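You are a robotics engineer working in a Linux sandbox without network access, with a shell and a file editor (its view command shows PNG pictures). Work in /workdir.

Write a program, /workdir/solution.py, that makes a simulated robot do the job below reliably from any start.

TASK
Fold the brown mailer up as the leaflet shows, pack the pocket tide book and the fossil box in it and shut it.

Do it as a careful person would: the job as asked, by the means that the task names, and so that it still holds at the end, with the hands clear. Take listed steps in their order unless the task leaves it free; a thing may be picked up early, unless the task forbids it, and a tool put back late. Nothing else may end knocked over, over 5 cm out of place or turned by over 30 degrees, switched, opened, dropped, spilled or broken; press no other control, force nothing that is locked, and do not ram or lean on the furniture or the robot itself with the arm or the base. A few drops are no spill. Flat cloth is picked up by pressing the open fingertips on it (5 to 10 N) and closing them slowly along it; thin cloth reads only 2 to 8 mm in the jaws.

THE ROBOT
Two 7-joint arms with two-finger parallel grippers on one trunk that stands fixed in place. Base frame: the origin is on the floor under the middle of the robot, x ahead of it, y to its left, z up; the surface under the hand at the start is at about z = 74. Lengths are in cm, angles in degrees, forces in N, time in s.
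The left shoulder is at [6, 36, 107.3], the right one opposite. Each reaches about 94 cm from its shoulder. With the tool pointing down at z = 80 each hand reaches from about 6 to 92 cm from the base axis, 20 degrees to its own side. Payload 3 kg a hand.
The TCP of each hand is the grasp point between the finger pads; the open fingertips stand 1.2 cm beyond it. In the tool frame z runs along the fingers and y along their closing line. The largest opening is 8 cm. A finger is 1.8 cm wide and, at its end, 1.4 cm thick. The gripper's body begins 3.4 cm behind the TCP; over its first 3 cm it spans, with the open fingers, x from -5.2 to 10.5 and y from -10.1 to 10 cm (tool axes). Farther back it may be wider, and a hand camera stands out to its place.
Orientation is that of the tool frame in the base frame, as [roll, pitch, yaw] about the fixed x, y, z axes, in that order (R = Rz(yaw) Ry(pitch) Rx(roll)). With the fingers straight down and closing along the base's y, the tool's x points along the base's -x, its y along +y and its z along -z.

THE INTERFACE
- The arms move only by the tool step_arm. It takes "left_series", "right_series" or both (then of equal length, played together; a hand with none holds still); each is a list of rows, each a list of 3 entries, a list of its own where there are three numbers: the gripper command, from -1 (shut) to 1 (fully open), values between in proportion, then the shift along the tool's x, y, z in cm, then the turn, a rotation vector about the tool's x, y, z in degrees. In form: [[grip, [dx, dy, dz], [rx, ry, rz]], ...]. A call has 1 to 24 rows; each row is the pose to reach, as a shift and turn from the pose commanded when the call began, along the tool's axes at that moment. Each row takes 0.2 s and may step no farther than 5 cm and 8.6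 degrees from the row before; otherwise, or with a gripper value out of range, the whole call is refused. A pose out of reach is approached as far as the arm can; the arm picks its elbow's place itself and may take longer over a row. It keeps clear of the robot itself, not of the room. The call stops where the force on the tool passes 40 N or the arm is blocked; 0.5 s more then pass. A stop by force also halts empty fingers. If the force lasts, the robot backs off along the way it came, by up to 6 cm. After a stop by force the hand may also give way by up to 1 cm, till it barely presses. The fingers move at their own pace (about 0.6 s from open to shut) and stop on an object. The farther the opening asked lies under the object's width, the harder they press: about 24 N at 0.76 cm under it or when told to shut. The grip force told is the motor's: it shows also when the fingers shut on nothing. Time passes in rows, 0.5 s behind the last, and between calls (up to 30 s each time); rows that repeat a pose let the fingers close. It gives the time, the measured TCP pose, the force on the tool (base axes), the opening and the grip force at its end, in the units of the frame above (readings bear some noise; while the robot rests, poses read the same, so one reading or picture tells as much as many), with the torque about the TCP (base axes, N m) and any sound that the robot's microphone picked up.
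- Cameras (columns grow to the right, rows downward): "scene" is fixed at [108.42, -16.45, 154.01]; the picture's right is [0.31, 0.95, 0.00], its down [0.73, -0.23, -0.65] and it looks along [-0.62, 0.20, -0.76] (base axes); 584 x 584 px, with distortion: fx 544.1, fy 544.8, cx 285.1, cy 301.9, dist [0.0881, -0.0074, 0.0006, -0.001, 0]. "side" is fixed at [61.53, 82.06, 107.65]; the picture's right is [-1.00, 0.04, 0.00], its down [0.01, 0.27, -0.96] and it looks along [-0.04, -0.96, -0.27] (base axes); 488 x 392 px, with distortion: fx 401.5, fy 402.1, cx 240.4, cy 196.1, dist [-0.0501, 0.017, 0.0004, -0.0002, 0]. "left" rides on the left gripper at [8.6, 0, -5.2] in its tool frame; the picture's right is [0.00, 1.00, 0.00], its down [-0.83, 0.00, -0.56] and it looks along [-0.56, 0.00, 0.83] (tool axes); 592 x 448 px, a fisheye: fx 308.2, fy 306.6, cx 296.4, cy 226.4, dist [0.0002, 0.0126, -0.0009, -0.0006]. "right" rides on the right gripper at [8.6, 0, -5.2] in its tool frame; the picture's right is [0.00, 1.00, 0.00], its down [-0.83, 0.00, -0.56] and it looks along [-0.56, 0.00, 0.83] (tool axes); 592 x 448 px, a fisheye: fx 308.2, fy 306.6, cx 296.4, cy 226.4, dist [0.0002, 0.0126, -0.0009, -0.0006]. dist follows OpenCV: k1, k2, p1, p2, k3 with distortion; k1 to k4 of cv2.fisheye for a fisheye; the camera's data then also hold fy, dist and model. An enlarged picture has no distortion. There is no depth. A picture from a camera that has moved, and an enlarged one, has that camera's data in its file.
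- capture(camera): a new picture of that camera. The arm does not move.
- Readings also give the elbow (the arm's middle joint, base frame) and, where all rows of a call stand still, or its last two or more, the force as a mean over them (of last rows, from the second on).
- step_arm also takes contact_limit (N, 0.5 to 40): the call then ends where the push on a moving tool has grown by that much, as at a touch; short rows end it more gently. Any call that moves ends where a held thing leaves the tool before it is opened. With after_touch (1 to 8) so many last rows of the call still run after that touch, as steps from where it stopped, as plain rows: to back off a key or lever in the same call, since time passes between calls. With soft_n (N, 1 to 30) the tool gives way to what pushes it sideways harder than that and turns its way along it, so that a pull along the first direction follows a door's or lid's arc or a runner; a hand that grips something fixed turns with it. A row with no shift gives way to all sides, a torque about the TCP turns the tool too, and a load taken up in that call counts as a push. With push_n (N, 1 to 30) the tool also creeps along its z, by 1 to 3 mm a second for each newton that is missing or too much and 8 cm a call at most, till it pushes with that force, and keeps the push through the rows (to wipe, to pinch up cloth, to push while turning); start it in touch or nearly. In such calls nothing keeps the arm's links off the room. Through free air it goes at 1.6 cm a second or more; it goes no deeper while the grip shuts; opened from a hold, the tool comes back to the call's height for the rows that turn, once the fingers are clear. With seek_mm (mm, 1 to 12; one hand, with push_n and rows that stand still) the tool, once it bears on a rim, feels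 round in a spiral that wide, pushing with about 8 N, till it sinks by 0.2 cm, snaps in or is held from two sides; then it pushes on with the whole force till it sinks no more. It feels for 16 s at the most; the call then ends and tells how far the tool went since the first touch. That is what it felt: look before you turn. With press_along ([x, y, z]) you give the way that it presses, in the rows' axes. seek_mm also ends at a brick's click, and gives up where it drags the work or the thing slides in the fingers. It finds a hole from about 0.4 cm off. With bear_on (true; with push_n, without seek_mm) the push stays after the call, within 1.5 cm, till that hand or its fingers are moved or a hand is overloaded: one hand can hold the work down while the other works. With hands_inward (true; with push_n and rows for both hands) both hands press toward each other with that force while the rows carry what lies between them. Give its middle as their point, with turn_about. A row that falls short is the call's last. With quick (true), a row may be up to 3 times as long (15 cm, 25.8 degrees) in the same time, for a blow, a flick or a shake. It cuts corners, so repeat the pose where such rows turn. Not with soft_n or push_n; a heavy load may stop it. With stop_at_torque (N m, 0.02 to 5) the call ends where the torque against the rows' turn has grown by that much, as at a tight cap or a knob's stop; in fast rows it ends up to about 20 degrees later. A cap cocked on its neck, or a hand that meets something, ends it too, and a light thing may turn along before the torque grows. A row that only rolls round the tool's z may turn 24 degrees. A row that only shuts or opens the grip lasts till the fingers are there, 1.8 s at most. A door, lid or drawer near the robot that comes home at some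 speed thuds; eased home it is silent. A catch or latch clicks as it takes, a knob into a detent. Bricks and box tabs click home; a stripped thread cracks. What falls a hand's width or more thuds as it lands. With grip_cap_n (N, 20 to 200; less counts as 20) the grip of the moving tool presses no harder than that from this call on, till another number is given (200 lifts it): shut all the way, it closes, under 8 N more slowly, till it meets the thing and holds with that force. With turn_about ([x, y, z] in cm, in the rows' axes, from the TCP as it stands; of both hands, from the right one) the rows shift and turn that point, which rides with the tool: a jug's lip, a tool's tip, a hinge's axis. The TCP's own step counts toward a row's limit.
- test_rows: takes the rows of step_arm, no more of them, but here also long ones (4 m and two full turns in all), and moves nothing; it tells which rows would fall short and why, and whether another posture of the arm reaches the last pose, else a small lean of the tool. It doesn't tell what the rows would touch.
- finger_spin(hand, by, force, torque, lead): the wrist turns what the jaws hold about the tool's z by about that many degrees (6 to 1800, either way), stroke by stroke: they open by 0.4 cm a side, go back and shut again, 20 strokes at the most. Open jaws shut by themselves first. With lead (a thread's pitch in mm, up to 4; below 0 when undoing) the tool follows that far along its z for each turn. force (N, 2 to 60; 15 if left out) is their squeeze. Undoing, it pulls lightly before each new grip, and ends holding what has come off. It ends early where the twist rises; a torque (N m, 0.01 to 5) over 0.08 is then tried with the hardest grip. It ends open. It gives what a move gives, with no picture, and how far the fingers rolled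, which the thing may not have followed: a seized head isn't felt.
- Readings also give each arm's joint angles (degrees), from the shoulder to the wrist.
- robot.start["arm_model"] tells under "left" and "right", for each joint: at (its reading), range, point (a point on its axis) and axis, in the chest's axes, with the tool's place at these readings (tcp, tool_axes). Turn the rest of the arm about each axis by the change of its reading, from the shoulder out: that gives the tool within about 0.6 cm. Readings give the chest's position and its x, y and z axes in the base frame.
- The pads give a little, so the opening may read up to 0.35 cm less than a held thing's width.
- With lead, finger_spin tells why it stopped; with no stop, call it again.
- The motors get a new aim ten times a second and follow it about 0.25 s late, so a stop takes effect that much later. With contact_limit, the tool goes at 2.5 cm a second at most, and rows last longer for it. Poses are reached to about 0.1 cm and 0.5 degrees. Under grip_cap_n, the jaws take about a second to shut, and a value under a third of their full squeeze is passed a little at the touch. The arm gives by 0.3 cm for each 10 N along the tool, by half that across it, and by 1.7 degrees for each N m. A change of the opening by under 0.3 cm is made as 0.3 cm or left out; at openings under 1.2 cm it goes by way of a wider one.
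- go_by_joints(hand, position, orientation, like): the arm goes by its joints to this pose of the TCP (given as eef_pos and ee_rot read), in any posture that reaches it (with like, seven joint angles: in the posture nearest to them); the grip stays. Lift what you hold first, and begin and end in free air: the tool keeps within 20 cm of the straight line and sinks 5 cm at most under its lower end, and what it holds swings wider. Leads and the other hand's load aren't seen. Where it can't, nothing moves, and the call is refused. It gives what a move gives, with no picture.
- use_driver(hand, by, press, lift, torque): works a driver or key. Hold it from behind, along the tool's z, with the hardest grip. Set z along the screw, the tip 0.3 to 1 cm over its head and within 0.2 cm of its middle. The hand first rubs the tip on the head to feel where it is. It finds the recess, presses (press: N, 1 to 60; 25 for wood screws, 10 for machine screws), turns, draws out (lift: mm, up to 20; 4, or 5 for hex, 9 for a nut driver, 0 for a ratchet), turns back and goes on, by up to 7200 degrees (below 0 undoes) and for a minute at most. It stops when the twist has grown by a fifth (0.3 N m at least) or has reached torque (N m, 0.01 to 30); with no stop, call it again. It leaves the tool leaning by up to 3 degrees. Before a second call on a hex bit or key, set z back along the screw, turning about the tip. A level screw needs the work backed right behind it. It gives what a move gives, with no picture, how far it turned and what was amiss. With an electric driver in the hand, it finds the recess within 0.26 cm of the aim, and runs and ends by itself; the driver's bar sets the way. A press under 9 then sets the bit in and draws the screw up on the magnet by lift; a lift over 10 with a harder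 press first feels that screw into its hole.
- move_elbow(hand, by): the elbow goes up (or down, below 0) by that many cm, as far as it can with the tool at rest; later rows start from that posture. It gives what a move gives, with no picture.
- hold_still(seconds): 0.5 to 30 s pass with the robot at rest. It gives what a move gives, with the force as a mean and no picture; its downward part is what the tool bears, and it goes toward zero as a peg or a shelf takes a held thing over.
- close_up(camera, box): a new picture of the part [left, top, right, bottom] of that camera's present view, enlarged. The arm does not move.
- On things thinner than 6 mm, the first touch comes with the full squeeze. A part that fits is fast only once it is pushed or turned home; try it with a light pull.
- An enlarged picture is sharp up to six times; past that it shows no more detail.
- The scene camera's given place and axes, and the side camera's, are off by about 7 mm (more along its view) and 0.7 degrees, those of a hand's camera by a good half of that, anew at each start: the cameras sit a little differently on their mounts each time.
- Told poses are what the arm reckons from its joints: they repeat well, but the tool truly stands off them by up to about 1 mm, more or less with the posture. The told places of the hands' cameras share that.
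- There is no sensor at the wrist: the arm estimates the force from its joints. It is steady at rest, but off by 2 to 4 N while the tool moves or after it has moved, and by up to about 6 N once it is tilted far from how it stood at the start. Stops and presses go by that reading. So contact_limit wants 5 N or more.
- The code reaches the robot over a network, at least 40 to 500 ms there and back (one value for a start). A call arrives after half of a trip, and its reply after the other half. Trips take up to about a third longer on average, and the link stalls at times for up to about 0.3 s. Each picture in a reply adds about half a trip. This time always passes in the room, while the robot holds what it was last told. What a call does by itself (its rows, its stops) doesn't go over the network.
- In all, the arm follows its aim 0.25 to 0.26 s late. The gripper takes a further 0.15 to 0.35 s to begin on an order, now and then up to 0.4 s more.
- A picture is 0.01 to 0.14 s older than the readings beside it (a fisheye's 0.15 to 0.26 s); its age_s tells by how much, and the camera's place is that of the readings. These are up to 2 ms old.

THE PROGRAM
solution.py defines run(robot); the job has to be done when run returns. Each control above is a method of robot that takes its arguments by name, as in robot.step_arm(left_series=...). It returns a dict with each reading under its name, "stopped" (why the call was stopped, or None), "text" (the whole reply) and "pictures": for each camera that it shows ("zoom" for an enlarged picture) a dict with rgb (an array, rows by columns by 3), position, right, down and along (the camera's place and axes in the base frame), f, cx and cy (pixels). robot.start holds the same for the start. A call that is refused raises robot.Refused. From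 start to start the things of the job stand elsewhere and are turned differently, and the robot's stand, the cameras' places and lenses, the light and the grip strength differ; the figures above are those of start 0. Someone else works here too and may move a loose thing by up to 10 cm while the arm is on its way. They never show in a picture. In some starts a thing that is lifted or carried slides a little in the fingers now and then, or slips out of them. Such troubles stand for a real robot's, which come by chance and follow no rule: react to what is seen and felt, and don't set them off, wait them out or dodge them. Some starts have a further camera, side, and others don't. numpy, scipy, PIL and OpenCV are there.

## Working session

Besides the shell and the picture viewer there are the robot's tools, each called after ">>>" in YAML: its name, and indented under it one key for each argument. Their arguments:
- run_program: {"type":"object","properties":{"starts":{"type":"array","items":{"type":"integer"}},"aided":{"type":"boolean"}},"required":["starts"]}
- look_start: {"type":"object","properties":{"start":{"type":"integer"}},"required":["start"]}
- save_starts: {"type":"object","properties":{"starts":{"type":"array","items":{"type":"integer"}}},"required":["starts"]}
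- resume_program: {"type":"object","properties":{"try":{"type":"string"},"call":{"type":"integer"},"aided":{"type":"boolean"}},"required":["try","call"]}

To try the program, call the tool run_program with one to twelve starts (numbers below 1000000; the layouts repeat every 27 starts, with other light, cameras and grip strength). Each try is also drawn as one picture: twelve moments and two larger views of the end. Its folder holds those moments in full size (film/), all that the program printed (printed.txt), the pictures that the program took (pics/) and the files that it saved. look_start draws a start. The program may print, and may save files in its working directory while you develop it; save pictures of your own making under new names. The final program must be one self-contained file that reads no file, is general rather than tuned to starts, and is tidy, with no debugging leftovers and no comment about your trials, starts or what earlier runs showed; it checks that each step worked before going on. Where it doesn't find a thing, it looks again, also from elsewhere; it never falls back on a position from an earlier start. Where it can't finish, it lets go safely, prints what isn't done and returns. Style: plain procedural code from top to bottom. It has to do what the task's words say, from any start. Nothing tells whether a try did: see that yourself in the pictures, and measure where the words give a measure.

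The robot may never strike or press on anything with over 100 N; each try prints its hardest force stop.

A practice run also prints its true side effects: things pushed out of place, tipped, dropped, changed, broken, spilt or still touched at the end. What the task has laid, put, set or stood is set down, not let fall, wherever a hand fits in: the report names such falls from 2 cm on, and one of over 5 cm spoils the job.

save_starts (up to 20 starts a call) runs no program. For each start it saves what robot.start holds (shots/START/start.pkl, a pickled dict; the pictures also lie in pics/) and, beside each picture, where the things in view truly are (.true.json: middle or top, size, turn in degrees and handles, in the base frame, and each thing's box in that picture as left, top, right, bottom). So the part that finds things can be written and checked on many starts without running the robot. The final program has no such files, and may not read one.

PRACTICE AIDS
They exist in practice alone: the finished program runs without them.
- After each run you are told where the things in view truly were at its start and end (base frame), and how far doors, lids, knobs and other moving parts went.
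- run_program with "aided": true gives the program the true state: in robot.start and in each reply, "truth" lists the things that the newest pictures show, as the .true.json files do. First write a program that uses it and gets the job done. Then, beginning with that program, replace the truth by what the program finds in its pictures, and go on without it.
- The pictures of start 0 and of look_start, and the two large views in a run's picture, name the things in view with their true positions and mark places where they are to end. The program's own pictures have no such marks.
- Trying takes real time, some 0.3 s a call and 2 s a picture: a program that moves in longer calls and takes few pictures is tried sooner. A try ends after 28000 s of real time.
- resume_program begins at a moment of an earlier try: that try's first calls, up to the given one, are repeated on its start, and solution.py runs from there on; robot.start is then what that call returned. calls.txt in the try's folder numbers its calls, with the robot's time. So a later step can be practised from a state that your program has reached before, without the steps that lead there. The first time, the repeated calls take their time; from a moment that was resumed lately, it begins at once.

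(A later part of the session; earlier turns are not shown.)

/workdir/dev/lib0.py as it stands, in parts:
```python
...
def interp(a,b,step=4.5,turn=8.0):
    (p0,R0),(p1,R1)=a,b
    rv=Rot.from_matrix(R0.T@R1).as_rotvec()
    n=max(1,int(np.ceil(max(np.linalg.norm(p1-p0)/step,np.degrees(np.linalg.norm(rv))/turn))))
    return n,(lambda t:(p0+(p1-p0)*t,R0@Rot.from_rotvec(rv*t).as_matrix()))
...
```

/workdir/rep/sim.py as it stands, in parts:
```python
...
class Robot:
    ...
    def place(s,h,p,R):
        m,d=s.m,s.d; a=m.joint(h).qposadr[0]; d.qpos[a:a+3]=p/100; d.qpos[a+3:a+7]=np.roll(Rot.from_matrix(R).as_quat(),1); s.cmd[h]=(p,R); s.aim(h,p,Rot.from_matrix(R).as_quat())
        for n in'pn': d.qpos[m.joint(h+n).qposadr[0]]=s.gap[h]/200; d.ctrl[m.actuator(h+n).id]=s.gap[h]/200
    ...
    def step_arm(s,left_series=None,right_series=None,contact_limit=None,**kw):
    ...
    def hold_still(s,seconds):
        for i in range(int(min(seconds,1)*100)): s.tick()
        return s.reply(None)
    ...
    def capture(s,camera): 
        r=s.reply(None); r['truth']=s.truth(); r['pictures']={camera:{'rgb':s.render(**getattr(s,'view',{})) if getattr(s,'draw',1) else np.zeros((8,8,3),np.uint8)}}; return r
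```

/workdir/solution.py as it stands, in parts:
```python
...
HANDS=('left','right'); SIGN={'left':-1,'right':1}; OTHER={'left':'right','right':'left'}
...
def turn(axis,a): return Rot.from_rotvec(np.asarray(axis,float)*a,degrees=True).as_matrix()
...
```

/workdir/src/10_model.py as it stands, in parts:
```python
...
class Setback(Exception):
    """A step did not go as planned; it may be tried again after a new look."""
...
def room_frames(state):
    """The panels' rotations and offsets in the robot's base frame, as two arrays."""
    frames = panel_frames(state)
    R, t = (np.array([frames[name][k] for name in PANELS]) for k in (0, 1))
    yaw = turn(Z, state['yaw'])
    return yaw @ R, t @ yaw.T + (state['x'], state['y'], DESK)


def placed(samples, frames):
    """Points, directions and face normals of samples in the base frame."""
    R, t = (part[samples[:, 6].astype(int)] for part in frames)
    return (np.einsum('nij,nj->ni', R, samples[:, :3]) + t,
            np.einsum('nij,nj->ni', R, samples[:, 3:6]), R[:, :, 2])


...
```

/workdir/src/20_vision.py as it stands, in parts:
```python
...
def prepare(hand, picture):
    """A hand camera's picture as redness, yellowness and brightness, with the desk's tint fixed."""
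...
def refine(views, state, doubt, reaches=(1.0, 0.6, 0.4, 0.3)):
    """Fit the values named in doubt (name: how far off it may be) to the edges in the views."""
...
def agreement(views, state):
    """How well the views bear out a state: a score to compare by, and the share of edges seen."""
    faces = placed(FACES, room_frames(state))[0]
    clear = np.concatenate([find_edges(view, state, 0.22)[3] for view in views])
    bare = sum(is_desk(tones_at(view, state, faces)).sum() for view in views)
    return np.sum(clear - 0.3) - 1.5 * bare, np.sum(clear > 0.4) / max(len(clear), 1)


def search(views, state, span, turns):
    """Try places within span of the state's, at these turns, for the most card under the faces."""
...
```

View /workdir/tmp/m.png

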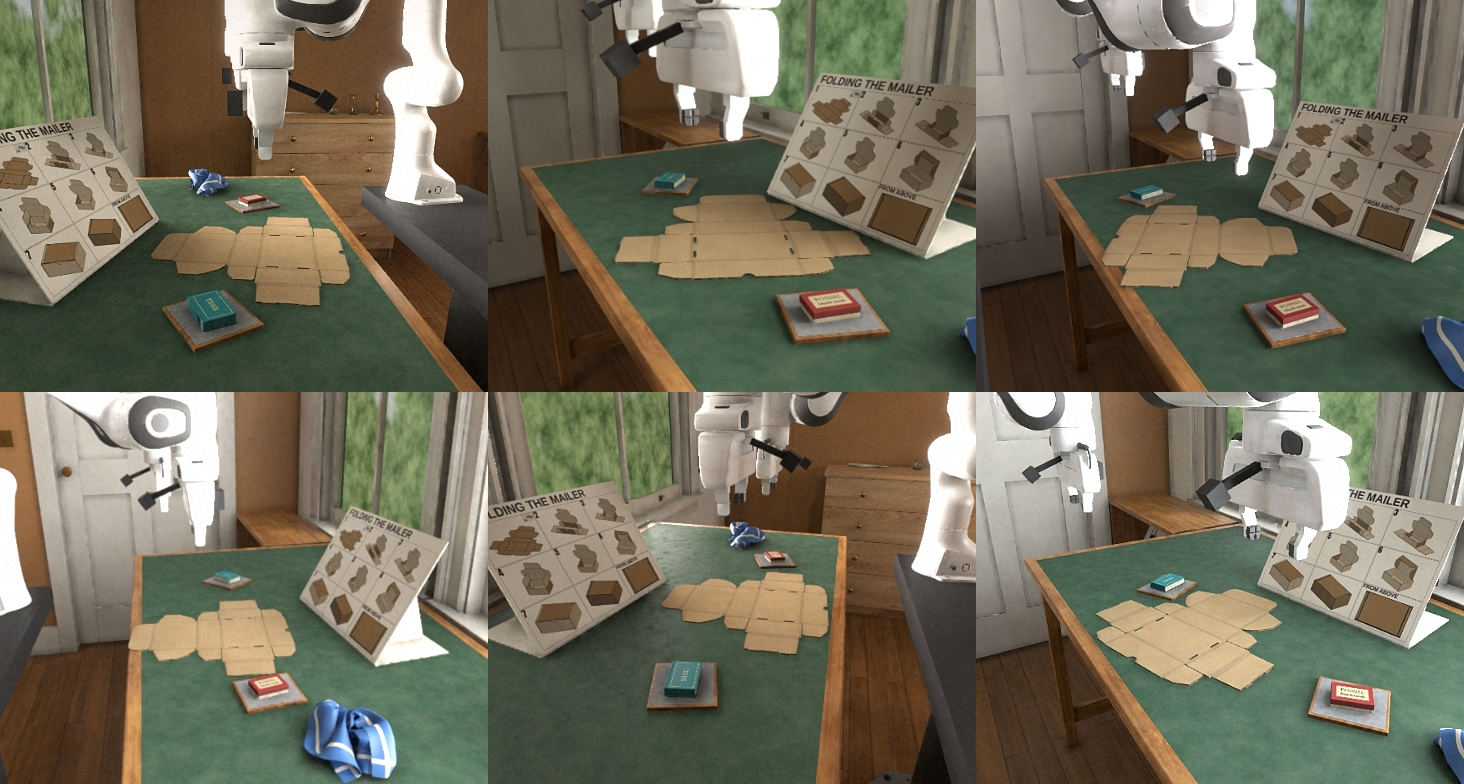

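```bash
cd /workdir; cat > src/30_motion.py <<'E'


# ------------------------------------------------------------------ moving

# The robot, its last reply and all that it has heard.
link = {'robot': None, 'reply': None, 'heard': []}
# The frame that poses are given in: the mailer's own, once that lies square to the robot.
work = {'x': 55.0, 'y': 0.0, 'yaw': -90.0}
# For each hand: the pose last commanded (base frame) and what the hand is busy with.
aim = {}
duty = dict.fromkeys(HANDS)


def to_room(pose, place=work):
    yaw = turn(Z, place['yaw'])
    return yaw @ pose[0] + (place['x'], place['y'], DESK), yaw @ pose[1], pose[2]


def to_work(pose):
    yaw = turn(Z, work['yaw'])
    return (pose[0] - (work['x'], work['y'], DESK)) @ yaw, yaw.T @ pose[1], pose[2]


def reading(hand):
    reply = link['reply']
    R = Rotation.from_euler('xyz', reply[hand + '_ee_rot'], degrees=True).as_matrix()
    return np.array(reply[hand + '_eef_pos'], float), R, min(8.0, reply[hand + '_finger_gap'])


def now(hand):
    return to_work(aim[hand])


def real(hand):
    return to_work(reading(hand))


def tool(hand, azimuth, outward=0, backward=0):
    """Fingers down, the camera toward the azimuth (0 outward, -90 front), the wrist leaning."""
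    x = np.array([SIGN[hand] * cos(azimuth), sin(azimuth), 0])
    return turn((-backward, SIGN[hand] * outward, 0), 1) @ np.stack([x, np.cross(x, Z), -Z], 1)


def at(point, R, gap, across=0.0):
    """The pose with the fingertips' end at point, or that spot across the closing line there."""
    return np.asarray(point, float) - R @ (0, across, 1.2), R, gap


def moved(pose, shift=(0, 0, 0), gap=None):
    return pose[0] + shift, pose[1], pose[2] if gap is None else gap


def finger(hand, azimuth, toward):
    """Which finger (-1 or 1) of a hand at this azimuth stands toward the given direction."""
    return int(np.sign(tool(hand, azimuth)[:2, 1] @ toward))


def finger_points(gap, sides=(-1, 1)):
    """Points up the four long edges of each finger, in the tool frame."""
    up = np.linspace(0, 4.6, 47)
    width, thickness = np.interp(up, (0, 3.3), (0.9, 1.05)), np.interp(up, (0, 3.3), (1.4, 2.6))
    return np.array([np.stack([a * width, side * (gap / 2 + b * thickness), 1.2 - up], 1)
                     for side in sides for a in (-1, 1) for b in (0, 1)])


def height(pose):
    """How far the lowest corner of the fingers is above the desk."""
    return pose[0][2] + (finger_points(pose[2]) @ pose[1][2]).min()


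def standing(point, R, gap):
    """The pose with the middle of the lowest fingertip corners at point."""
    corners = finger_points(gap)[:, 0] @ R.T
    lowest = corners[corners[:, 2] < corners[:, 2].min() + 0.02]
    return np.asarray(point, float) - lowest.mean(0), R, gap


def line(a, b, step=4.5):
    """Rows from pose a to pose b, at most step apart."""
    spin = Rotation.from_matrix(a[1].T @ b[1]).as_rotvec(degrees=True)
    count = int(np.ceil(max(np.linalg.norm(b[0] - a[0]) / step, np.linalg.norm(spin) / 8.2, 1)))
    return [(a[0] + (b[0] - a[0]) * t, a[1] @ turn(spin, t), b[2])
            for t in np.arange(1, count + 1) / count]


def route(hand, *stops):
    """Rows from where the hand is through the stops, each a pose or a (pose, step) pair."""
    rows = [now(hand)]
    for stop in stops:
        pose, step = stop if len(stop) == 2 else (stop, 4.5)
        rows += line(rows[-1], pose, step)
    return rows[1:]


def series(hand, rows):
    p0, R0, _ = aim[hand]
    return [[float(np.clip(gap / 4 - 1, -1, 1)), ((p - p0) @ R0).tolist(),
             Rotation.from_matrix(R0.T @ R).as_rotvec(degrees=True).tolist()] for p, R, gap in rows]


def play(paths, carrying=False, **options):
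    """Move the hands along their rows together. True where contact_limit ended the move."""
    paths = {hand: [to_room(row) for a, b in zip([now(hand), *rows], rows) for row in line(a, b, 4.8)]
             for hand, rows in paths.items()}
    count = max(len(rows) for rows in paths.values())
    paths = {hand: rows + rows[-1:] * (count - len(rows)) for hand, rows in paths.items()}
    size, done = int(np.ceil(count / np.ceil(count / 24))), 0
    while done < count:
        part = {hand: rows[done:done + size] for hand, rows in paths.items()}
        reply = link['reply'] = link['robot'].step_arm(
            **{hand + '_series': series(hand, rows) for hand, rows in part.items()}, **options)
        link['heard'].append(str(reply.get('heard') or ''))
        aim.update({hand: rows[-1] for hand, rows in part.items()})
        short = [hand for hand in HANDS if hand + ' hand out of reach' in reply['text']]
        for hand in HANDS if reply['stopped'] else short:
            aim[hand] = (*reading(hand)[:2], aim[hand][2])
        if not reply['stopped'] and not short:
            done += size
        elif 'left the tool' in reply['text'] and not carrying:
            done += int(reply['text'].split('stopped in row ')[1].split()[0])
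        elif 'contact_limit' in options and not short and 'left the tool' not in reply['text']:
            return True
        else:
            raise Setback(reply['stopped'] or 'a pose is out of reach')
    return False


def go(hand, *stops, **options):
    return play({hand: route(hand, *stops)}, **options)


def grip(hand, gap):
    """Open or shut the fingers where they are."""
    go(hand, *[moved(now(hand), gap=gap)] * 3)


def wait(seconds):
    link['reply'] = link['robot'].hold_still(seconds=seconds)


def lookout(hand):
    """Where a hand waits: clear of the work, with all of the mailer in its camera's view."""
    return at((SIGN[hand] * 19, -7, 26), tool(hand, 0, 15), 8)


def home(*hands):
    """Take free hands up and out to their lookouts."""
    paths = {}
    for hand in hands:
        pose = now(hand)
        aside = (SIGN[hand] * max(0, 17 - SIGN[hand] * pose[0][0]), 0, max(0, 18 - pose[0][2]))
        paths[hand] = route(hand, moved(pose, aside), lookout(hand))
    play(paths)
    for hand in hands:
        duty[hand] = 'looking'
        if np.linalg.norm(reading(hand)[0] - aim[hand][0]) > 0.3:
            aim[hand] = (*reading(hand)[:2], 8)


def photograph(*hands):
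    wait(0.5)
    return [prepare(hand, link['robot'].capture(camera=hand)['pictures'][hand]) for hand in hands]
E
cat > src/40_survey.py <<'E'


# ------------------------------------------------------------------ taking stock

def calibrate():
    """Find the flat mailer, and by it learn how the hand cameras sit. Returns the views taken."""
    play({hand: route(hand, moved(now(hand), Z * max(0, 28 - now(hand)[0][2]))) for hand in HANDS})
    views = []
    for azimuth, u, v, z in ((-90, 20, -11, 31), (50, 20, 8, 27), (0, 15, 0, 17)):
        play({hand: route(hand, at((SIGN[hand] * u, v, z), tool(hand, azimuth), 8)) for hand in HANDS})
        views += photograph(*HANDS)
        if len(views) == 2:
            box.update(search(views, {**box, 'x': 60, 'y': 0}, 27, range(-180, 180, 8)))
            middle = placed(FACES, room_frames(box))[0].mean(0)
            work.update(x=np.clip(middle[0] - 5, 48, 58), y=np.clip(middle[1], -12, 12))
    home(*HANDS)
    views += photograph(*HANDS)
    doubt = {'x': 3, 'y': 3, 'yaw': 5, **dict.fromkeys(MOUNT['left'] + MOUNT['right'], 0.45)}
    box.update(refine(views, box, doubt, (1.6, 1.2, 0.8, 0.5, 0.3, 0.3)))
    return views
E
cat > dev/hook.py <<'E'


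# ================================================================== development hooks
import pickle, time
np.set_printoptions(precision=2, suppress=True, linewidth=200)
DEV = {'truth': {}, 'n': 0}
def print(*a):
    with open('log.txt', 'a') as f: f.write(' '.join(str(x) for x in a) + '\n')
def short(n):
    n = n.replace('brown mailer ', '').replace(' wall', '').replace('lid wing', 'wing').replace(' flap', '')
    return 'floor' if n == 'brown mailer' else n
class Spy:
    def __init__(s, robot): s.r = robot; s.start = robot.start; s.Refused = robot.Refused; s.calls = 0
    def __getattr__(s, k):
        def call(**kw):
            r = getattr(s.r, k)(**kw); s.calls += 1
            if k == 'capture':
                for t in r.get('truth') or []: DEV['truth'][t['name']] = dict(t, clock=r['clock'])
            if k == 'step_arm':
                extra = [l for l in r['text'].split('\n') if not l.startswith(('left_', 'right_', 'clock', 'chest', 'left joints', 'right joints', 'stops so far'))]
                if extra: print(f'  !! c{s.calls}', ' '.join(extra)[:260])
            return r
        return call
def rep(tag, hands='lr'):
    r = link['reply']; M = turn(Z, work['yaw'])
    print(f'{tag} t={r["clock"]:.0f} c{link["robot"].calls}', *[f'| {h[0]} lag{(real(h)[0]-now(h)[0]).round(2)} F{(np.array(r[h+"_wrist_force"])@M).round(0)} g{r[h+"_finger_gap"]}' for h in HANDS if h[0] in hands])
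def true_state(since=None):
    st = {}
    for n, t in DEV['truth'].items():
        if since is not None and t['clock'] < since: continue
        if 'now' in t: st[short(n)] = t['now']
        if n == 'brown mailer':
            c = np.array(t['centre']) - turn(Z, t['yaw']) @ V * 5.65 * (1 - cos(t['tilt']))
            st.update(x=c[0], y=c[1], yaw=t['yaw'], floor=t['tilt'])
    return st
def keep(tag, views, **more):
    with open(f'v{DEV["n"]:03d}_{tag}.pkl', 'wb') as f:
        pickle.dump(dict(pics=[(v['hand'], {**v['picture'], 'rgb': cv2.imencode('.png', np.asarray(v['picture']['rgb']))[1]}) for v in views], box=dict(box), work=dict(work), truth=dict(DEV['truth']), **more), f)
    DEV['n'] += 1
def begin(robot):
    link['robot'] = Spy(robot); link['reply'] = robot.start
    if 'left_eef_pos' not in robot.start: wait(0.5)
    aim.update({h: reading(h) for h in HANDS})
E
cat > dev/t1.py <<'E'
def run(robot):
    begin(robot); views=calibrate(); keep('cal',views); T=true_state(); rep('cal')
    print('err',np.round([box[k]-T[k] for k in('x','y','yaw')],2),'box',np.round([box[k] for k in('x','y','yaw')],1),np.round(agreement(views,box),2),np.round([box[k] for h in HANDS for k in MOUNT[h]],2))
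    # one-handed drag
    h='right'; c=to_work((np.array([box['x'],box['y'],DESK]),np.eye(3),8))[0]; a=box['yaw']-work['yaw']
    def P(z,da=0,d=(0,0,0)): return standing(c+d+Z*z,turn(Z,da)@tool(h,(a+180)%180-90-90*0 if False else ((a-90+90)%180-90)),8)
    def see(tag):
        v=photograph('left'); st=search(v,box,6,range(-24,25,6)); st=refine(v,st,{'x':1,'y':1,'yaw':3}); print(tag,np.round([st[k]-box[k] for k in('x','y','yaw')],2)); rep(tag,'r')
    go(h,P(8),(P(0.66),1.3),(P(0.26-0.45),0.12)); see('pressed')
    go(h,(P(-0.19,0,(0,-3,0)),0.3)); see('slid -3 in x')
    play({h:[P(-0.19,t,(0,-3,0)) for t in np.linspace(0,-10,8)]}); see('turned -10')
    play({h:[P(-0.19,t,(0,-3,0)) for t in np.linspace(-10,5,8)]}); see('turned +5')
    go(h,moved(now(h),Z*5)); home(h)
E
cat > mk.sh <<'E'
#!/bin/bash
# ./mk.sh [dev files...] : src/*.py followed by the named dev files
cd /workdir; cat src/*.py "${@/#/dev/}" > solution.py; python3 -m py_compile solution.py
E
cat > pr.sh <<'E'
#!/bin/bash
# ./pr.sh [n last runs] [width]
cd /workdir; for d in $(ls -d runs/* | sort -t/ -k2 -n | tail -${1:-1}); do echo "== $d"; cat $d/log.txt $d/printed.txt 2>/dev/null | cut -c1-${2:-230}; done
E
./mk.sh hook.py t1.py
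```

```text
(no output)
```

>>> run_program:
  starts: [1,3]
  aided: true

```text
start 1: the program crashed; ended at 5 s after 4 calls; force stops 0; side effects: none; picture: runs/058_start1/film.png
truly, at the start (base frame, cm): brown mailer middle [63.6, -12.7, 74.1], turned -26.0 degrees; pocket tide book middle [66.8, 25.9, 75.6], turned -135.0 degrees; brown mailer inside top [63.8, -12.3, 74.3], turned -26.0 degrees; fossil box middle [61.9, -37.5, 75.6], turned -15.0 degrees; loan board middle [61.9, -37.5, 74.4], turned -112.0 degrees; brown mailer left front ear middle [50.0, -15.4, 74.1], turned to -0.0 degrees (shut 90.0, open 0.0); brown mailer front wall middle [59.8, -20.4, 74.1], turned to 0.0 degrees (shut 90.0, open 0.0); brown mailer left lid wing middle [62.3, 7.0, 74.1], turned to 0.0 degrees (shut 90.0, open 0.0); brown mailer left back ear middle [57.5, -0.2, 74.1], turned to 0.0 degrees (shut 90.0, open 0.0); brown mailer right front ear middle [69.7, -25.1, 74.1], turned to -0.0 degrees (shut 90.0, open 0.0); brown mailer lid middle [71.1, 2.6, 74.1], turned to -0.0 degrees (shut 90.0, open 0.0); loan board middle [66.8, 25.9, 74.4], turned 141.0 degrees; brown mailer tuck flap middle [74.7, 9.8, 74.1], turned to -0.0 degrees (shut 90.0, open 0.0); brown mailer left inner wall middle [47.2, -4.6, 74.1], turned to 0.0 degrees (shut 90.0, open 0.0); brown mailer left wall top middle [50.1, -6.0, 74.1], turned to 0.0 degrees (shut 90.0, open 0.0); brown mailer left outer wall middle [53.0, -7.4, 74.1], turned to -0.0 degrees (shut 90.0, open 0.0)
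truly, at the end (base frame, cm): brown mailer middle [63.6, -12.7, 74.1], turned -26.0 degrees; pocket tide book middle [66.8, 25.9, 75.6], turned -135.0 degrees; brown mailer inside top [63.8, -12.3, 74.3], turned -26.0 degrees; fossil box middle [61.9, -37.5, 75.6], turned -15.0 degrees; brown mailer left front ear middle [50.0, -15.4, 74.1], turned to -0.0 degrees (shut 90.0, open 0.0); brown mailer left wall top middle [50.1, -6.0, 74.1], turned to 0.0 degrees (shut 90.0, open 0.0); brown mailer left outer wall middle [53.0, -7.4, 74.1], turned to -0.0 degrees (shut 90.0, open 0.0); brown mailer left inner wall middle [47.2, -4.6, 74.1], turned to 0.0 degrees (shut 90.0, open 0.0); brown mailer front wall middle [59.8, -20.4, 74.1], turned to 0.0 degrees (shut 90.0, open 0.0); brown mailer left lid wing middle [62.3, 7.0, 74.1], turned to 0.0 degrees (shut 90.0, open 0.0); loan board middle [66.8, 25.9, 74.4], turned 141.0 degrees; brown mailer left back ear middle [57.5, -0.2, 74.1], turned to 0.0 degrees (shut 90.0, open 0.0); loan board middle [61.9, -37.5, 74.4], turned -112.0 degrees; brown mailer right front ear middle [69.7, -25.1, 74.1], turned to -0.0 degrees (shut 90.0, open 0.0); brown mailer back wall middle [67.4, -4.9, 74.1], turned to -0.0 degrees (shut 90.0, open 0.0); brown mailer right outer wall middle [74.2, -17.9, 74.1], turned to -0.0 degrees (shut 90.0, open 0.0)
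truly, parts that move: brown mailer left front ear turns from 90 (shut) to 0 (open) degrees: -0 at the start, -0 to -0 on the way, -0 at the end; brown mailer front wall turns from 90 (shut) to 0 (open) degrees: 0 at the start, 0 to 0 on the way, 0 at the end; brown mailer left lid wing turns from 90 (shut) to 0 (open) degrees: 0 at the start, 0 to 0 on the way, 0 at the end; brown mailer left back ear turns from 90 (shut) to 0 (open) degrees: 0 at the start, 0 to 0 on the way, 0 at the end; brown mailer right front ear turns from 90 (shut) to 0 (open) degrees: -0 at the start, -0 to -0 on the way, -0 at the end; brown mailer lid turns from 90 (shut) to 0 (open) degrees: -0 at the start, -0 to -0 on the way, -0 at the end; brown mailer tuck flap turns from 90 (shut) to 0 (open) degrees: -0 at the start, -0 to -0 on the way, -0 at the end; brown mailer left inner wall turns from 90 (shut) to 0 (open) degrees: 0 at the start, 0 to 0 on the way, 0 at the end
Traceback (most recent call last):
  File "solution.py", line 503, in run
    begin(robot); views=calibrate(); keep('cal',views); T=true_state(); rep('cal')
                        ~~~~~~~~~^^
  File "solution.py", line 449, in calibrate
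    views += photograph(*HANDS)
             ~~~~~~~~~~^^^^^^^^
  File "solution.py", line 438, in photograph
    return [prepare(hand, link['robot'].capture(camera=hand)['pictures'][hand]) for hand in hands]
                          ~~~~~~~~~~~~~~~~~~~~~^^^^^^^^^^^^^
  File "solution.py", line 476, in call
    for t in r.get('truth') or []: DEV['truth'][t['name']] = dict(t, clock=r['clock'])
                                                                           ~^^^^^^^^^
KeyError: 'clock'

start 3: the program crashed; ended at 5 s after 4 calls; force stops 0; side effects: none; picture: runs/058_start3/film.png
truly, at the start (base frame, cm): brown mailer middle [70.6, 2.2, 74.1], turned 84.0 degrees; pocket tide book middle [72.7, 40.7, 75.6], turned 125.0 degrees; brown mailer inside top [70.2, 2.2, 74.3], turned 84.0 degrees; fossil box middle [70.2, -26.4, 75.6], turned 13.0 degrees; brown mailer left back ear middle [61.0, -7.9, 74.1], turned to 0.0 degrees (shut 90.0, open 0.0); brown mailer right lid wing middle [54.6, 13.8, 74.1], turned to 0.0 degrees (shut 90.0, open 0.0); brown mailer left inner wall middle [68.7, -16.0, 74.1], turned to 0.0 degrees (shut 90.0, open 0.0); brown mailer left wall top middle [69.0, -12.8, 74.1], turned to 0.0 degrees (shut 90.0, open 0.0); brown mailer left lid wing middle [52.5, -5.9, 74.1], turned to 0.0 degrees (shut 90.0, open 0.0); brown mailer left outer wall middle [69.4, -9.6, 74.1], turned to -0.0 degrees (shut 90.0, open 0.0); brown mailer right back ear middle [63.3, 14.0, 74.1], turned to 0.0 degrees (shut 90.0, open 0.0); loan board middle [70.2, -26.4, 74.4], turned -84.0 degrees; brown mailer right inner wall middle [72.5, 20.4, 74.1], turned to 0.0 degrees (shut 90.0, open 0.0); brown mailer back wall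 middle [62.0, 3.1, 74.1], turned to -0.0 degrees (shut 90.0, open 0.0); brown mailer right wall top middle [72.2, 17.2, 74.1], turned to 0.0 degrees (shut 90.0, open 0.0); brown mailer lid middle [53.6, 3.9, 74.1], turned to -0.0 degrees (shut 90.0, open 0.0)
truly, at the end (base frame, cm): brown mailer middle [70.6, 2.2, 74.1], turned 84.0 degrees; pocket tide book middle [72.7, 40.7, 75.6], turned 125.0 degrees; brown mailer inside top [70.2, 2.2, 74.3], turned 84.0 degrees; fossil box middle [70.2, -26.4, 75.6], turned 13.0 degrees; brown mailer right lid wing middle [54.6, 13.8, 74.1], turned to 0.0 degrees (shut 90.0, open 0.0); brown mailer tuck flap middle [45.6, 4.8, 74.1], turned to -0.0 degrees (shut 90.0, open 0.0); brown mailer left lid wing middle [52.5, -5.9, 74.1], turned to 0.0 degrees (shut 90.0, open 0.0); brown mailer lid middle [53.6, 3.9, 74.1], turned to -0.0 degrees (shut 90.0, open 0.0); brown mailer right back ear middle [63.3, 14.0, 74.1], turned to 0.0 degrees (shut 90.0, open 0.0); brown mailer left back ear middle [61.0, -7.9, 74.1], turned to 0.0 degrees (shut 90.0, open 0.0); brown mailer back wall middle [62.0, 3.1, 74.1], turned to -0.0 degrees (shut 90.0, open 0.0); brown mailer left inner wall middle [68.7, -16.0, 74.1], turned to 0.0 degrees (shut 90.0, open 0.0); brown mailer left wall top middle [69.0, -12.8, 74.1], turned to 0.0 degrees (shut 90.0, open 0.0); loan board middle [70.2, -26.4, 74.4], turned -84.0 degrees; brown mailer left outer wall middle [69.4, -9.6, 74.1], turned to -0.0 degrees (shut 90.0, open 0.0); brown mailer right wall top middle [72.2, 17.2, 74.1], turned to 0.0 degrees (shut 90.0, open 0.0)
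truly, parts that move: brown mailer left back ear turns from 90 (shut) to 0 (open) degrees: 0 at the start, 0 to 0 on the way, 0 at the end; brown mailer right lid wing turns from 90 (shut) to 0 (open) degrees: 0 at the start, 0 to 0 on the way, 0 at the end; brown mailer left inner wall turns from 90 (shut) to 0 (open) degrees: 0 at the start, 0 to 0 on the way, 0 at the end; brown mailer left wall top turns from 90 (shut) to 0 (open) degrees: 0 at the start, 0 to 0 on the way, 0 at the end; brown mailer left lid wing turns from 90 (shut) to 0 (open) degrees: 0 at the start, 0 to 0 on the way, 0 at the end; brown mailer left outer wall turns from 90 (shut) to 0 (open) degrees: -0 at the start, -0 to -0 on the way, -0 at the end; brown mailer right back ear turns from 90 (shut) to 0 (open) degrees: 0 at the start, 0 to 0 on the way, 0 at the end; brown mailer right inner wall turns from 90 (shut) to 0 (open) degrees: 0 at the start, 0 to 0 on the way, 0 at the end
Traceback (most recent call last):
  File "solution.py", line 503, in run
    begin(robot); views=calibrate(); keep('cal',views); T=true_state(); rep('cal')
                        ~~~~~~~~~^^
  File "solution.py", line 449, in calibrate
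    views += photograph(*HANDS)
             ~~~~~~~~~~^^^^^^^^
  File "solution.py", line 438, in photograph
    return [prepare(hand, link['robot'].capture(camera=hand)['pictures'][hand]) for hand in hands]
                          ~~~~~~~~~~~~~~~~~~~~~^^^^^^^^^^^^^
  File "solution.py", line 476, in call
    for t in r.get('truth') or []: DEV['truth'][t['name']] = dict(t, clock=r['clock'])
                                                                           ~^^^^^^^^^
KeyError: 'clock'
```

```bash
cd /workdir; ./pr.sh 2
```

```text
== runs/058_start1
Traceback (most recent call last):
  File "solution.py", line 503, in run
    begin(robot); views=calibrate(); keep('cal',views); T=true_state(); rep('cal')
                        ~~~~~~~~~^^
  File "solution.py", line 449, in calibrate
    views += photograph(*HANDS)
             ~~~~~~~~~~^^^^^^^^
  File "solution.py", line 438, in photograph
    return [prepare(hand, link['robot'].capture(camera=hand)['pictures'][hand]) for hand in hands]
                          ~~~~~~~~~~~~~~~~~~~~~^^^^^^^^^^^^^
  File "solution.py", line 476, in call
    for t in r.get('truth') or []: DEV['truth'][t['name']] = dict(t, clock=r['clock'])
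                                                                           ~^^^^^^^^^
KeyError: 'clock'
== runs/058_start3
Traceback (most recent call last):
  File "solution.py", line 503, in run
    begin(robot); views=calibrate(); keep('cal',views); T=true_state(); rep('cal')
                        ~~~~~~~~~^^
  File "solution.py", line 449, in calibrate
    views += photograph(*HANDS)
             ~~~~~~~~~~^^^^^^^^
  File "solution.py", line 438, in photograph
    return [prepare(hand, link['robot'].capture(camera=hand)['pictures'][hand]) for hand in hands]
                          ~~~~~~~~~~~~~~~~~~~~~^^^^^^^^^^^^^
  File "solution.py", line 476, in call
    for t in r.get('truth') or []: DEV['truth'][t['name']] = dict(t, clock=r['clock'])
                                                                           ~^^^^^^^^^
KeyError: 'clock'
```

```bash
cd /workdir; sed -i "s/dict(t, clock=r\['clock'\])/dict(t, clock=link['reply']['clock'])/" dev/hook.py; ./mk.sh hook.py t1.py
```

```text
(no output)
```

>>> run_program:
  starts: [1]
  aided: true

```text
start 1: the program crashed; ended at 34 s after 24 calls; force stops 1, the hardest at 40 N; side effects: mailer is still touched; picture: runs/059_start1/film.png
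truly, at the start (base frame, cm): brown mailer middle [63.6, -12.7, 74.1], turned -26.0 degrees; pocket tide book middle [66.8, 25.9, 75.6], turned -135.0 degrees; brown mailer inside top [63.8, -12.3, 74.3], turned -26.0 degrees; fossil box middle [61.9, -37.5, 75.6], turned -15.0 degrees; loan board middle [61.9, -37.5, 74.4], turned -112.0 degrees; brown mailer left front ear middle [50.0, -15.4, 74.1], turned to -0.0 degrees (shut 90.0, open 0.0); brown mailer front wall middle [59.8, -20.4, 74.1], turned to 0.0 degrees (shut 90.0, open 0.0); brown mailer left lid wing middle [62.3, 7.0, 74.1], turned to 0.0 degrees (shut 90.0, open 0.0); brown mailer left back ear middle [57.5, -0.2, 74.1], turned to 0.0 degrees (shut 90.0, open 0.0); brown mailer right front ear middle [69.7, -25.1, 74.1], turned to -0.0 degrees (shut 90.0, open 0.0); brown mailer lid middle [71.1, 2.6, 74.1], turned to -0.0 degrees (shut 90.0, open 0.0); loan board middle [66.8, 25.9, 74.4], turned 141.0 degrees; brown mailer tuck flap middle [74.7, 9.8, 74.1], turned to -0.0 degrees (shut 90.0, open 0.0); brown mailer left inner wall middle [47.2, -4.6, 74.1], turned to 0.0 degrees (shut 90.0, open 0.0); brown mailer left wall top middle [50.1, -6.0, 74.1], turned to 0.0 degrees (shut 90.0, open 0.0); brown mailer left outer wall middle [53.0, -7.4, 74.1], turned to -0.0 degrees (shut 90.0, open 0.0)
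truly, at the end (base frame, cm): brown mailer middle [61.5, -12.8, 74.2], turned -27.0 degrees; pocket tide book middle [66.8, 25.9, 75.6], turned -135.0 degrees; brown mailer inside top [61.6, -12.4, 74.3], turned -27.0 degrees; fossil box middle [61.9, -37.5, 75.6], turned -15.0 degrees; brown mailer front wall middle [57.6, -20.4, 74.2], turned to 0.0 degrees (shut 90.0, open 0.0); brown mailer back wall middle [65.3, -5.1, 74.1], turned to -0.0 degrees (shut 90.0, open 0.0); brown mailer left outer wall middle [50.9, -7.4, 74.2], turned to 0.0 degrees (shut 90.0, open 0.0); brown mailer right outer wall middle [72.0, -18.1, 74.2], turned to 0.0 degrees (shut 90.0, open 0.0); brown mailer left front ear middle [47.8, -15.4, 74.2], turned to 0.0 degrees (shut 90.0, open 0.0); brown mailer left back ear middle [55.5, -0.3, 74.2], turned to 0.0 degrees (shut 90.0, open 0.0); brown mailer left wall top middle [48.0, -6.0, 74.2], turned to -0.0 degrees (shut 90.0, open 0.0); brown mailer right front ear middle [67.4, -25.3, 74.2], turned to 0.0 degrees (shut 90.0, open 0.0); brown mailer right back ear middle [75.1, -10.2, 74.2], turned to 0.0 degrees (shut 90.0, open 0.0); brown mailer right wall top middle [74.9, -19.6, 74.2], turned to -0.0 degrees (shut 90.0, open 0.0); brown mailer lid middle [69.1, 2.5, 74.1], turned to 0.0 degrees (shut 90.0, open 0.0); brown mailer left inner wall middle [45.1, -4.5, 74.2], turned to -0.0 degrees (shut 90.0, open 0.0)
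truly, parts that move: brown mailer left front ear turns from 90 (shut) to 0 (open) degrees: -0 at the start, -0 to -0 on the way, 0 at the end; brown mailer front wall turns from 90 (shut) to 0 (open) degrees: 0 at the start, 0 to 0 on the way, 0 at the end; brown mailer left lid wing turns from 90 (shut) to 0 (open) degrees: 0 at the start, 0 to 0 on the way, 0 at the end; brown mailer left back ear turns from 90 (shut) to 0 (open) degrees: 0 at the start, 0 to 0 on the way, 0 at the end; brown mailer right front ear turns from 90 (shut) to 0 (open) degrees: -0 at the start, -0 to -0 on the way, 0 at the end; brown mailer lid turns from 90 (shut) to 0 (open) degrees: -0 at the start, -0 to -0 on the way, 0 at the end; brown mailer tuck flap turns from 90 (shut) to 0 (open) degrees: -0 at the start, -0 to -0 on the way, -0 at the end; brown mailer left inner wall turns from 90 (shut) to 0 (open) degrees: 0 at the start, 0 to 0 on the way, -0 at the end
Traceback (most recent call last):
  File "solution.py", line 512, in run
    play({h:[P(-0.19,t,(0,-3,0)) for t in np.linspace(0,-10,8)]}); see('turned -10')
    ~~~~^^^^^^^^^^^^^^^^^^^^^^^^^^^^^^^^^^^^^^^^^^^^^^^^^^^^^^^^^
  File "solution.py", line 400, in play
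    raise Setback(reply['stopped'] or 'a pose is out of reach')
<run_path>.Setback: stopped in row 2 (right hand): the force on the tool passed its limit at 40 N (the readings are from after the stop); the commanded pose is now the measured one
```

```bash
cd /workdir; ./pr.sh 1
```

```text
== runs/059_start1
cal t=20 c17 | l lag[ 0.    0.   -0.05] F[-1.  1. -0.] g7.99 | r lag[ 0.   -0.01 -0.02] F[-1.  2. -0.] g7.99
err [-0.18  0.17 -0.15] box [ 63.4 -12.5 -26.2] [773.15   0.96] [ 0.37 -0.15  0.22 -0.02  0.3   0.03  0.24  0.17  0.74  0.38 -0.35 -0.01]
pressed [-0.05  0.02 -0.08]
pressed t=28 c20 | r lag[0.04 0.06 0.56] F[ 2. -5. 12.] g7.99
slid -3 in x [-2.12 -0.09 -0.41]
slid -3 in x t=32 c23 | r lag[-0.06  0.27  0.57] F[ 0.  5. 10.] g7.99
  !! c24 stopped in row 2 (right hand): the force on the tool passed its limit at 40 N (the readings are from after the stop); the commanded pose is now the measured one
Traceback (most recent call last):
  File "solution.py", line 512, in run
    play({h:[P(-0.19,t,(0,-3,0)) for t in np.linspace(0,-10,8)]}); see('turned -10')
    ~~~~^^^^^^^^^^^^^^^^^^^^^^^^^^^^^^^^^^^^^^^^^^^^^^^^^^^^^^^^^
  File "solution.py", line 400, in play
    raise Setback(reply['stopped'] or 'a pose is out of reach')
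<run_path>.Setback: stopped in row 2 (right hand): the force on the tool passed its limit at 40 N (the readings are from after the stop); the commanded pose is now the measured one
```

View /workdir/runs/059_start1/film.png

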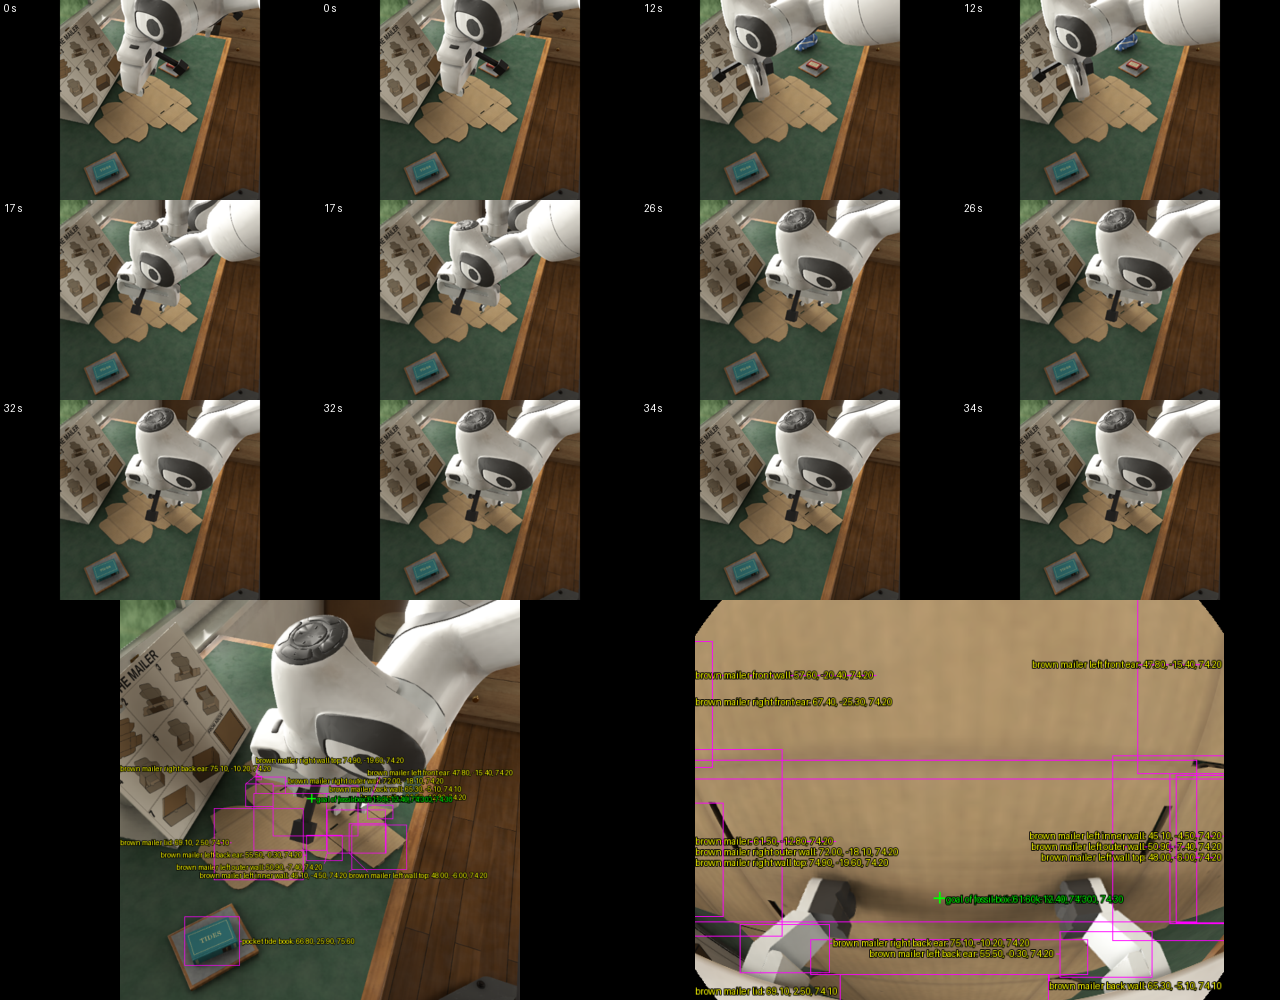

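```bash
cd /workdir; tail -4 runs/059_start1/calls.txt | cut -c1-300; ls runs/059_start1/film runs/059_start1/pics
```

```text
21 30.6 s step_arm
22 31.9 s hold_still
23 32.1 s capture
24 33.4 s step_arm
runs/059_start1/film:
00_0s.png
01_0s.png
02_12s.png
03_12s.png
04_17s.png
05_17s.png
06_26s.png
07_26s.png
08_32s.png
09_32s.png
10_34s.png
11_34s.png

runs/059_start1/pics:
000_left.json
000_left.png
000_right.json
000_right.png
000_scene.json
000_scene.png
000_side.json
000_side.png
004_left.json
004_left.png
005_right.json
005_right.png
009_left.json
009_left.png
010_right.json
010_right.png
014_left.json
014_left.png
015_right.json
015_right.png
018_left.json
018_left.png
019_right.json
019_right.png
023_left.json
023_left.png
027_left.json
027_left.png
```

```bash
cd /workdir; cat >> dev/hook.py <<'E'
def snapshot():
    r = link['reply']
    with open('state.pkl', 'ab') as f:
        pickle.dump(dict(clock=r['clock'], pos={h: r[h + '_eef_pos'] for h in HANDS}, calls=link['robot'].calls, G={k: globals()[k] for k in ('box', 'work', 'aim', 'duty', 'desk', 'items') if k in globals()}), f)
def mark(tag):
    snapshot(); print(f'MARK {tag} call {link["robot"].calls} t={link["reply"]["clock"]:.0f}')
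def resume(robot, run, call):
    import glob
    begin(robot)
    with open(glob.glob(f'/workdir/runs/{run}*/state.pkl')[0], 'rb') as g:
        while 1:
            x = pickle.load(g)
            if x['calls'] == call: break
    for k, v in x['G'].items(): globals()[k].update(v)
    link['robot'].calls += call
    print('resumed', x['clock'], link['reply']['clock'], [np.round(np.array(x['pos'][h]) - link['reply'][h + '_eef_pos'], 2) for h in HANDS])
def truth_now(cam='scene'):
    link['robot'].capture(camera=cam); return true_state()
E
cat > dev/t1.py <<'E'
def run(robot):
    begin(robot); work.update(x=58,y=-8)
    def place():
        T=truth_now(); c=to_work((np.array([T['x'],T['y'],DESK]),np.eye(3),8))[0]; return c,T['yaw']-work['yaw']
    def trial(name,poses,force,moves):
        c,a=place(); print('==',name,force)
        def P(h,z,d=(0,0,0),da=0):
            p,R,g=poses[h](a); Q=turn(Z,da); return standing(c+d+Q@p+Z*z,Q@R,g)
        z=0.26-force/24
        try:
            play({h:route(h,P(h,7)) for h in poses}); play({h:route(h,(P(h,0.66),1.3),(P(h,z),0.12)) for h in poses}); rep('pressed')
            d0,a0=np.zeros(3),0
            for d,da,n in moves:
                d=np.array(d,float); play({h:[P(h,z,d0+(d-d0)*t,a0+(da-a0)*t) for t in np.linspace(0,1,n+1)[1:]] for h in poses}); d0,a0=d,da
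                c1,a1=place(); rep(f'want {d[:2]} {da} got {(c1-c)[:2].round(1)} {a1-a:.0f}')
        except Setback as e: print('setback',e)
        play({h:route(h,moved(now(h),Z*6)) for h in poses}); home(*poses)
    one=lambda lean: {'right':lambda a:(np.zeros(3),turn(Z,a)@tool('right',-90,0,-lean),8)}
    two=lambda lean,r,g: {h:(lambda a,h=h:(np.array([SIGN[h]*r,0,0]),tool(h,0,lean),g)) for h in HANDS}
    trial('one flat',one(0),6,[((0,-2,0),0,12),((0,-2,0),-10,10)])
    trial('one lean',one(12),8,[((-3,0,0),0,10),((-3,0,0),-10,10)])
    trial('one lean hard',one(12),18,[((-2,0,0),0,10),((-2,0,0),-10,10)])
    trial('two shut',two(18,10,0),8,[((0,-3,0),0,10),((0,-3,0),-15,10),((0,-3,0),-30,6)])
    trial('two open',two(18,10,8),8,[((-2,0,0),0,6),((-2,0,0),-15,10)])
E
./mk.sh hook.py t1.py; sed -n 15,19p runs/059_start1/calls.txt
```

```text
15 20.5 s hold_still
16 20.8 s capture
17 21.1 s capture
18 26.3 s step_arm
19 27.5 s hold_still
```

>>> resume_program:
  try: "059_start1"
  call: 15
  aided: true

```text
start 1: the program ran to its end; ended at 98 s after 44 calls; force stops 1, the hardest at 40 N; side effects: none; picture: runs/060_start1/film.png
truly, at the start (base frame, cm): brown mailer middle [63.6, -12.7, 74.1], turned -26.0 degrees; pocket tide book middle [66.8, 25.9, 75.6], turned -135.0 degrees; brown mailer inside top [63.8, -12.3, 74.3], turned -26.0 degrees; fossil box middle [61.9, -37.5, 75.6], turned -15.0 degrees; loan board middle [61.9, -37.5, 74.4], turned -112.0 degrees; brown mailer left front ear middle [50.0, -15.4, 74.1], turned to -0.0 degrees (shut 90.0, open 0.0); brown mailer front wall middle [59.8, -20.4, 74.1], turned to 0.0 degrees (shut 90.0, open 0.0); brown mailer left lid wing middle [62.3, 7.0, 74.1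], turned to 0.0 degrees (shut 90.0, open 0.0); brown mailer left back ear middle [57.5, -0.2, 74.1], turned to 0.0 degrees (shut 90.0, open 0.0); brown mailer right front ear middle [69.7, -25.1, 74.1], turned to -0.0 degrees (shut 90.0, open 0.0); brown mailer lid middle [71.1, 2.6, 74.1], turned to -0.0 degrees (shut 90.0, open 0.0); loan board middle [66.8, 25.9, 74.4], turned 141.0 degrees; brown mailer tuck flap middle [74.7, 9.8, 74.1], turned to -0.0 degrees (shut 90.0, open 0.0); brown mailer left inner wall middle [47.2, -4.6, 74.1], turned to 0.0 degrees (shut 90.0, open 0.0); brown mailer left wall top middle [50.1, -6.0, 74.1], turned to 0.0 degrees (shut 90.0, open 0.0); brown mailer left outer wall middle [53.0, -7.4, 74.1], turned to -0.0 degrees (shut 90.0, open 0.0)
truly, at the end (base frame, cm): brown mailer middle [59.7, -8.1, 74.2], turned -54.0 degrees; pocket tide book middle [66.8, 25.9, 75.6], turned -135.0 degrees; brown mailer inside top [60.0, -7.9, 74.3], turned -54.0 degrees; fossil box middle [61.9, -37.5, 75.6], turned -15.0 degrees; brown mailer left inner wall middle [49.1, 6.8, 74.2], turned to -0.0 degrees (shut 90.0, open 0.0); brown mailer left wall top middle [50.9, 4.2, 74.2], turned to 0.0 degrees (shut 90.0, open 0.0); brown mailer right front ear middle [59.2, -22.0, 74.2], turned to 0.0 degrees (shut 90.0, open 0.0); brown mailer left outer wall middle [52.8, 1.5, 74.2], turned to 0.0 degrees (shut 90.0, open 0.0); brown mailer left back ear middle [60.2, 5.8, 74.2], turned to 0.1 degrees (shut 90.0, open 0.0); brown mailer front wall middle [52.7, -13.1, 74.2], turned to 0.0 degrees (shut 90.0, open 0.0); loan board middle [61.9, -37.5, 74.4], turned -112.0 degrees; brown mailer left front ear middle [46.4, -4.1, 74.2], turned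 to 0.0 degrees (shut 90.0, open 0.0); brown mailer left lid wing middle [67.9, 9.9, 74.2], turned to 0.1 degrees (shut 90.0, open 0.0); brown mailer right outer wall middle [66.5, -17.7, 74.2], turned to -0.0 degrees (shut 90.0, open 0.0); brown mailer right wall top middle [68.5, -20.4, 74.2], turned to 0.0 degrees (shut 90.0, open 0.0); brown mailer right inner wall middle [70.3, -23.0, 74.2], turned to -0.0 degrees (shut 90.0, open 0.0)
truly, parts that move: brown mailer left front ear turns from 90 (shut) to 0 (open) degrees: -0 at the start, -0 to -0 on the way, 0 at the end; brown mailer front wall turns from 90 (shut) to 0 (open) degrees: 0 at the start, 0 to 0 on the way, 0 at the end; brown mailer left lid wing turns from 90 (shut) to 0 (open) degrees: 0 at the start, 0 to 0.1 on the way, 0.1 at the end; brown mailer left back ear turns from 90 (shut) to 0 (open) degrees: 0 at the start, 0 to 0.1 on the way, 0.1 at the end; brown mailer right front ear turns from 90 (shut) to 0 (open) degrees: -0 at the start, -0 to -0 on the way, 0 at the end; brown mailer lid turns from 90 (shut) to 0 (open) degrees: -0 at the start, -0 to -0 on the way, 0 at the end; brown mailer tuck flap turns from 90 (shut) to 0 (open) degrees: -0 at the start, -0 to -0 on the way, -0 at the end; brown mailer left inner wall turns from 90 (shut) to 0 (open) degrees: 0 at the start, 0 to 0 on the way, -0 at the end
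```

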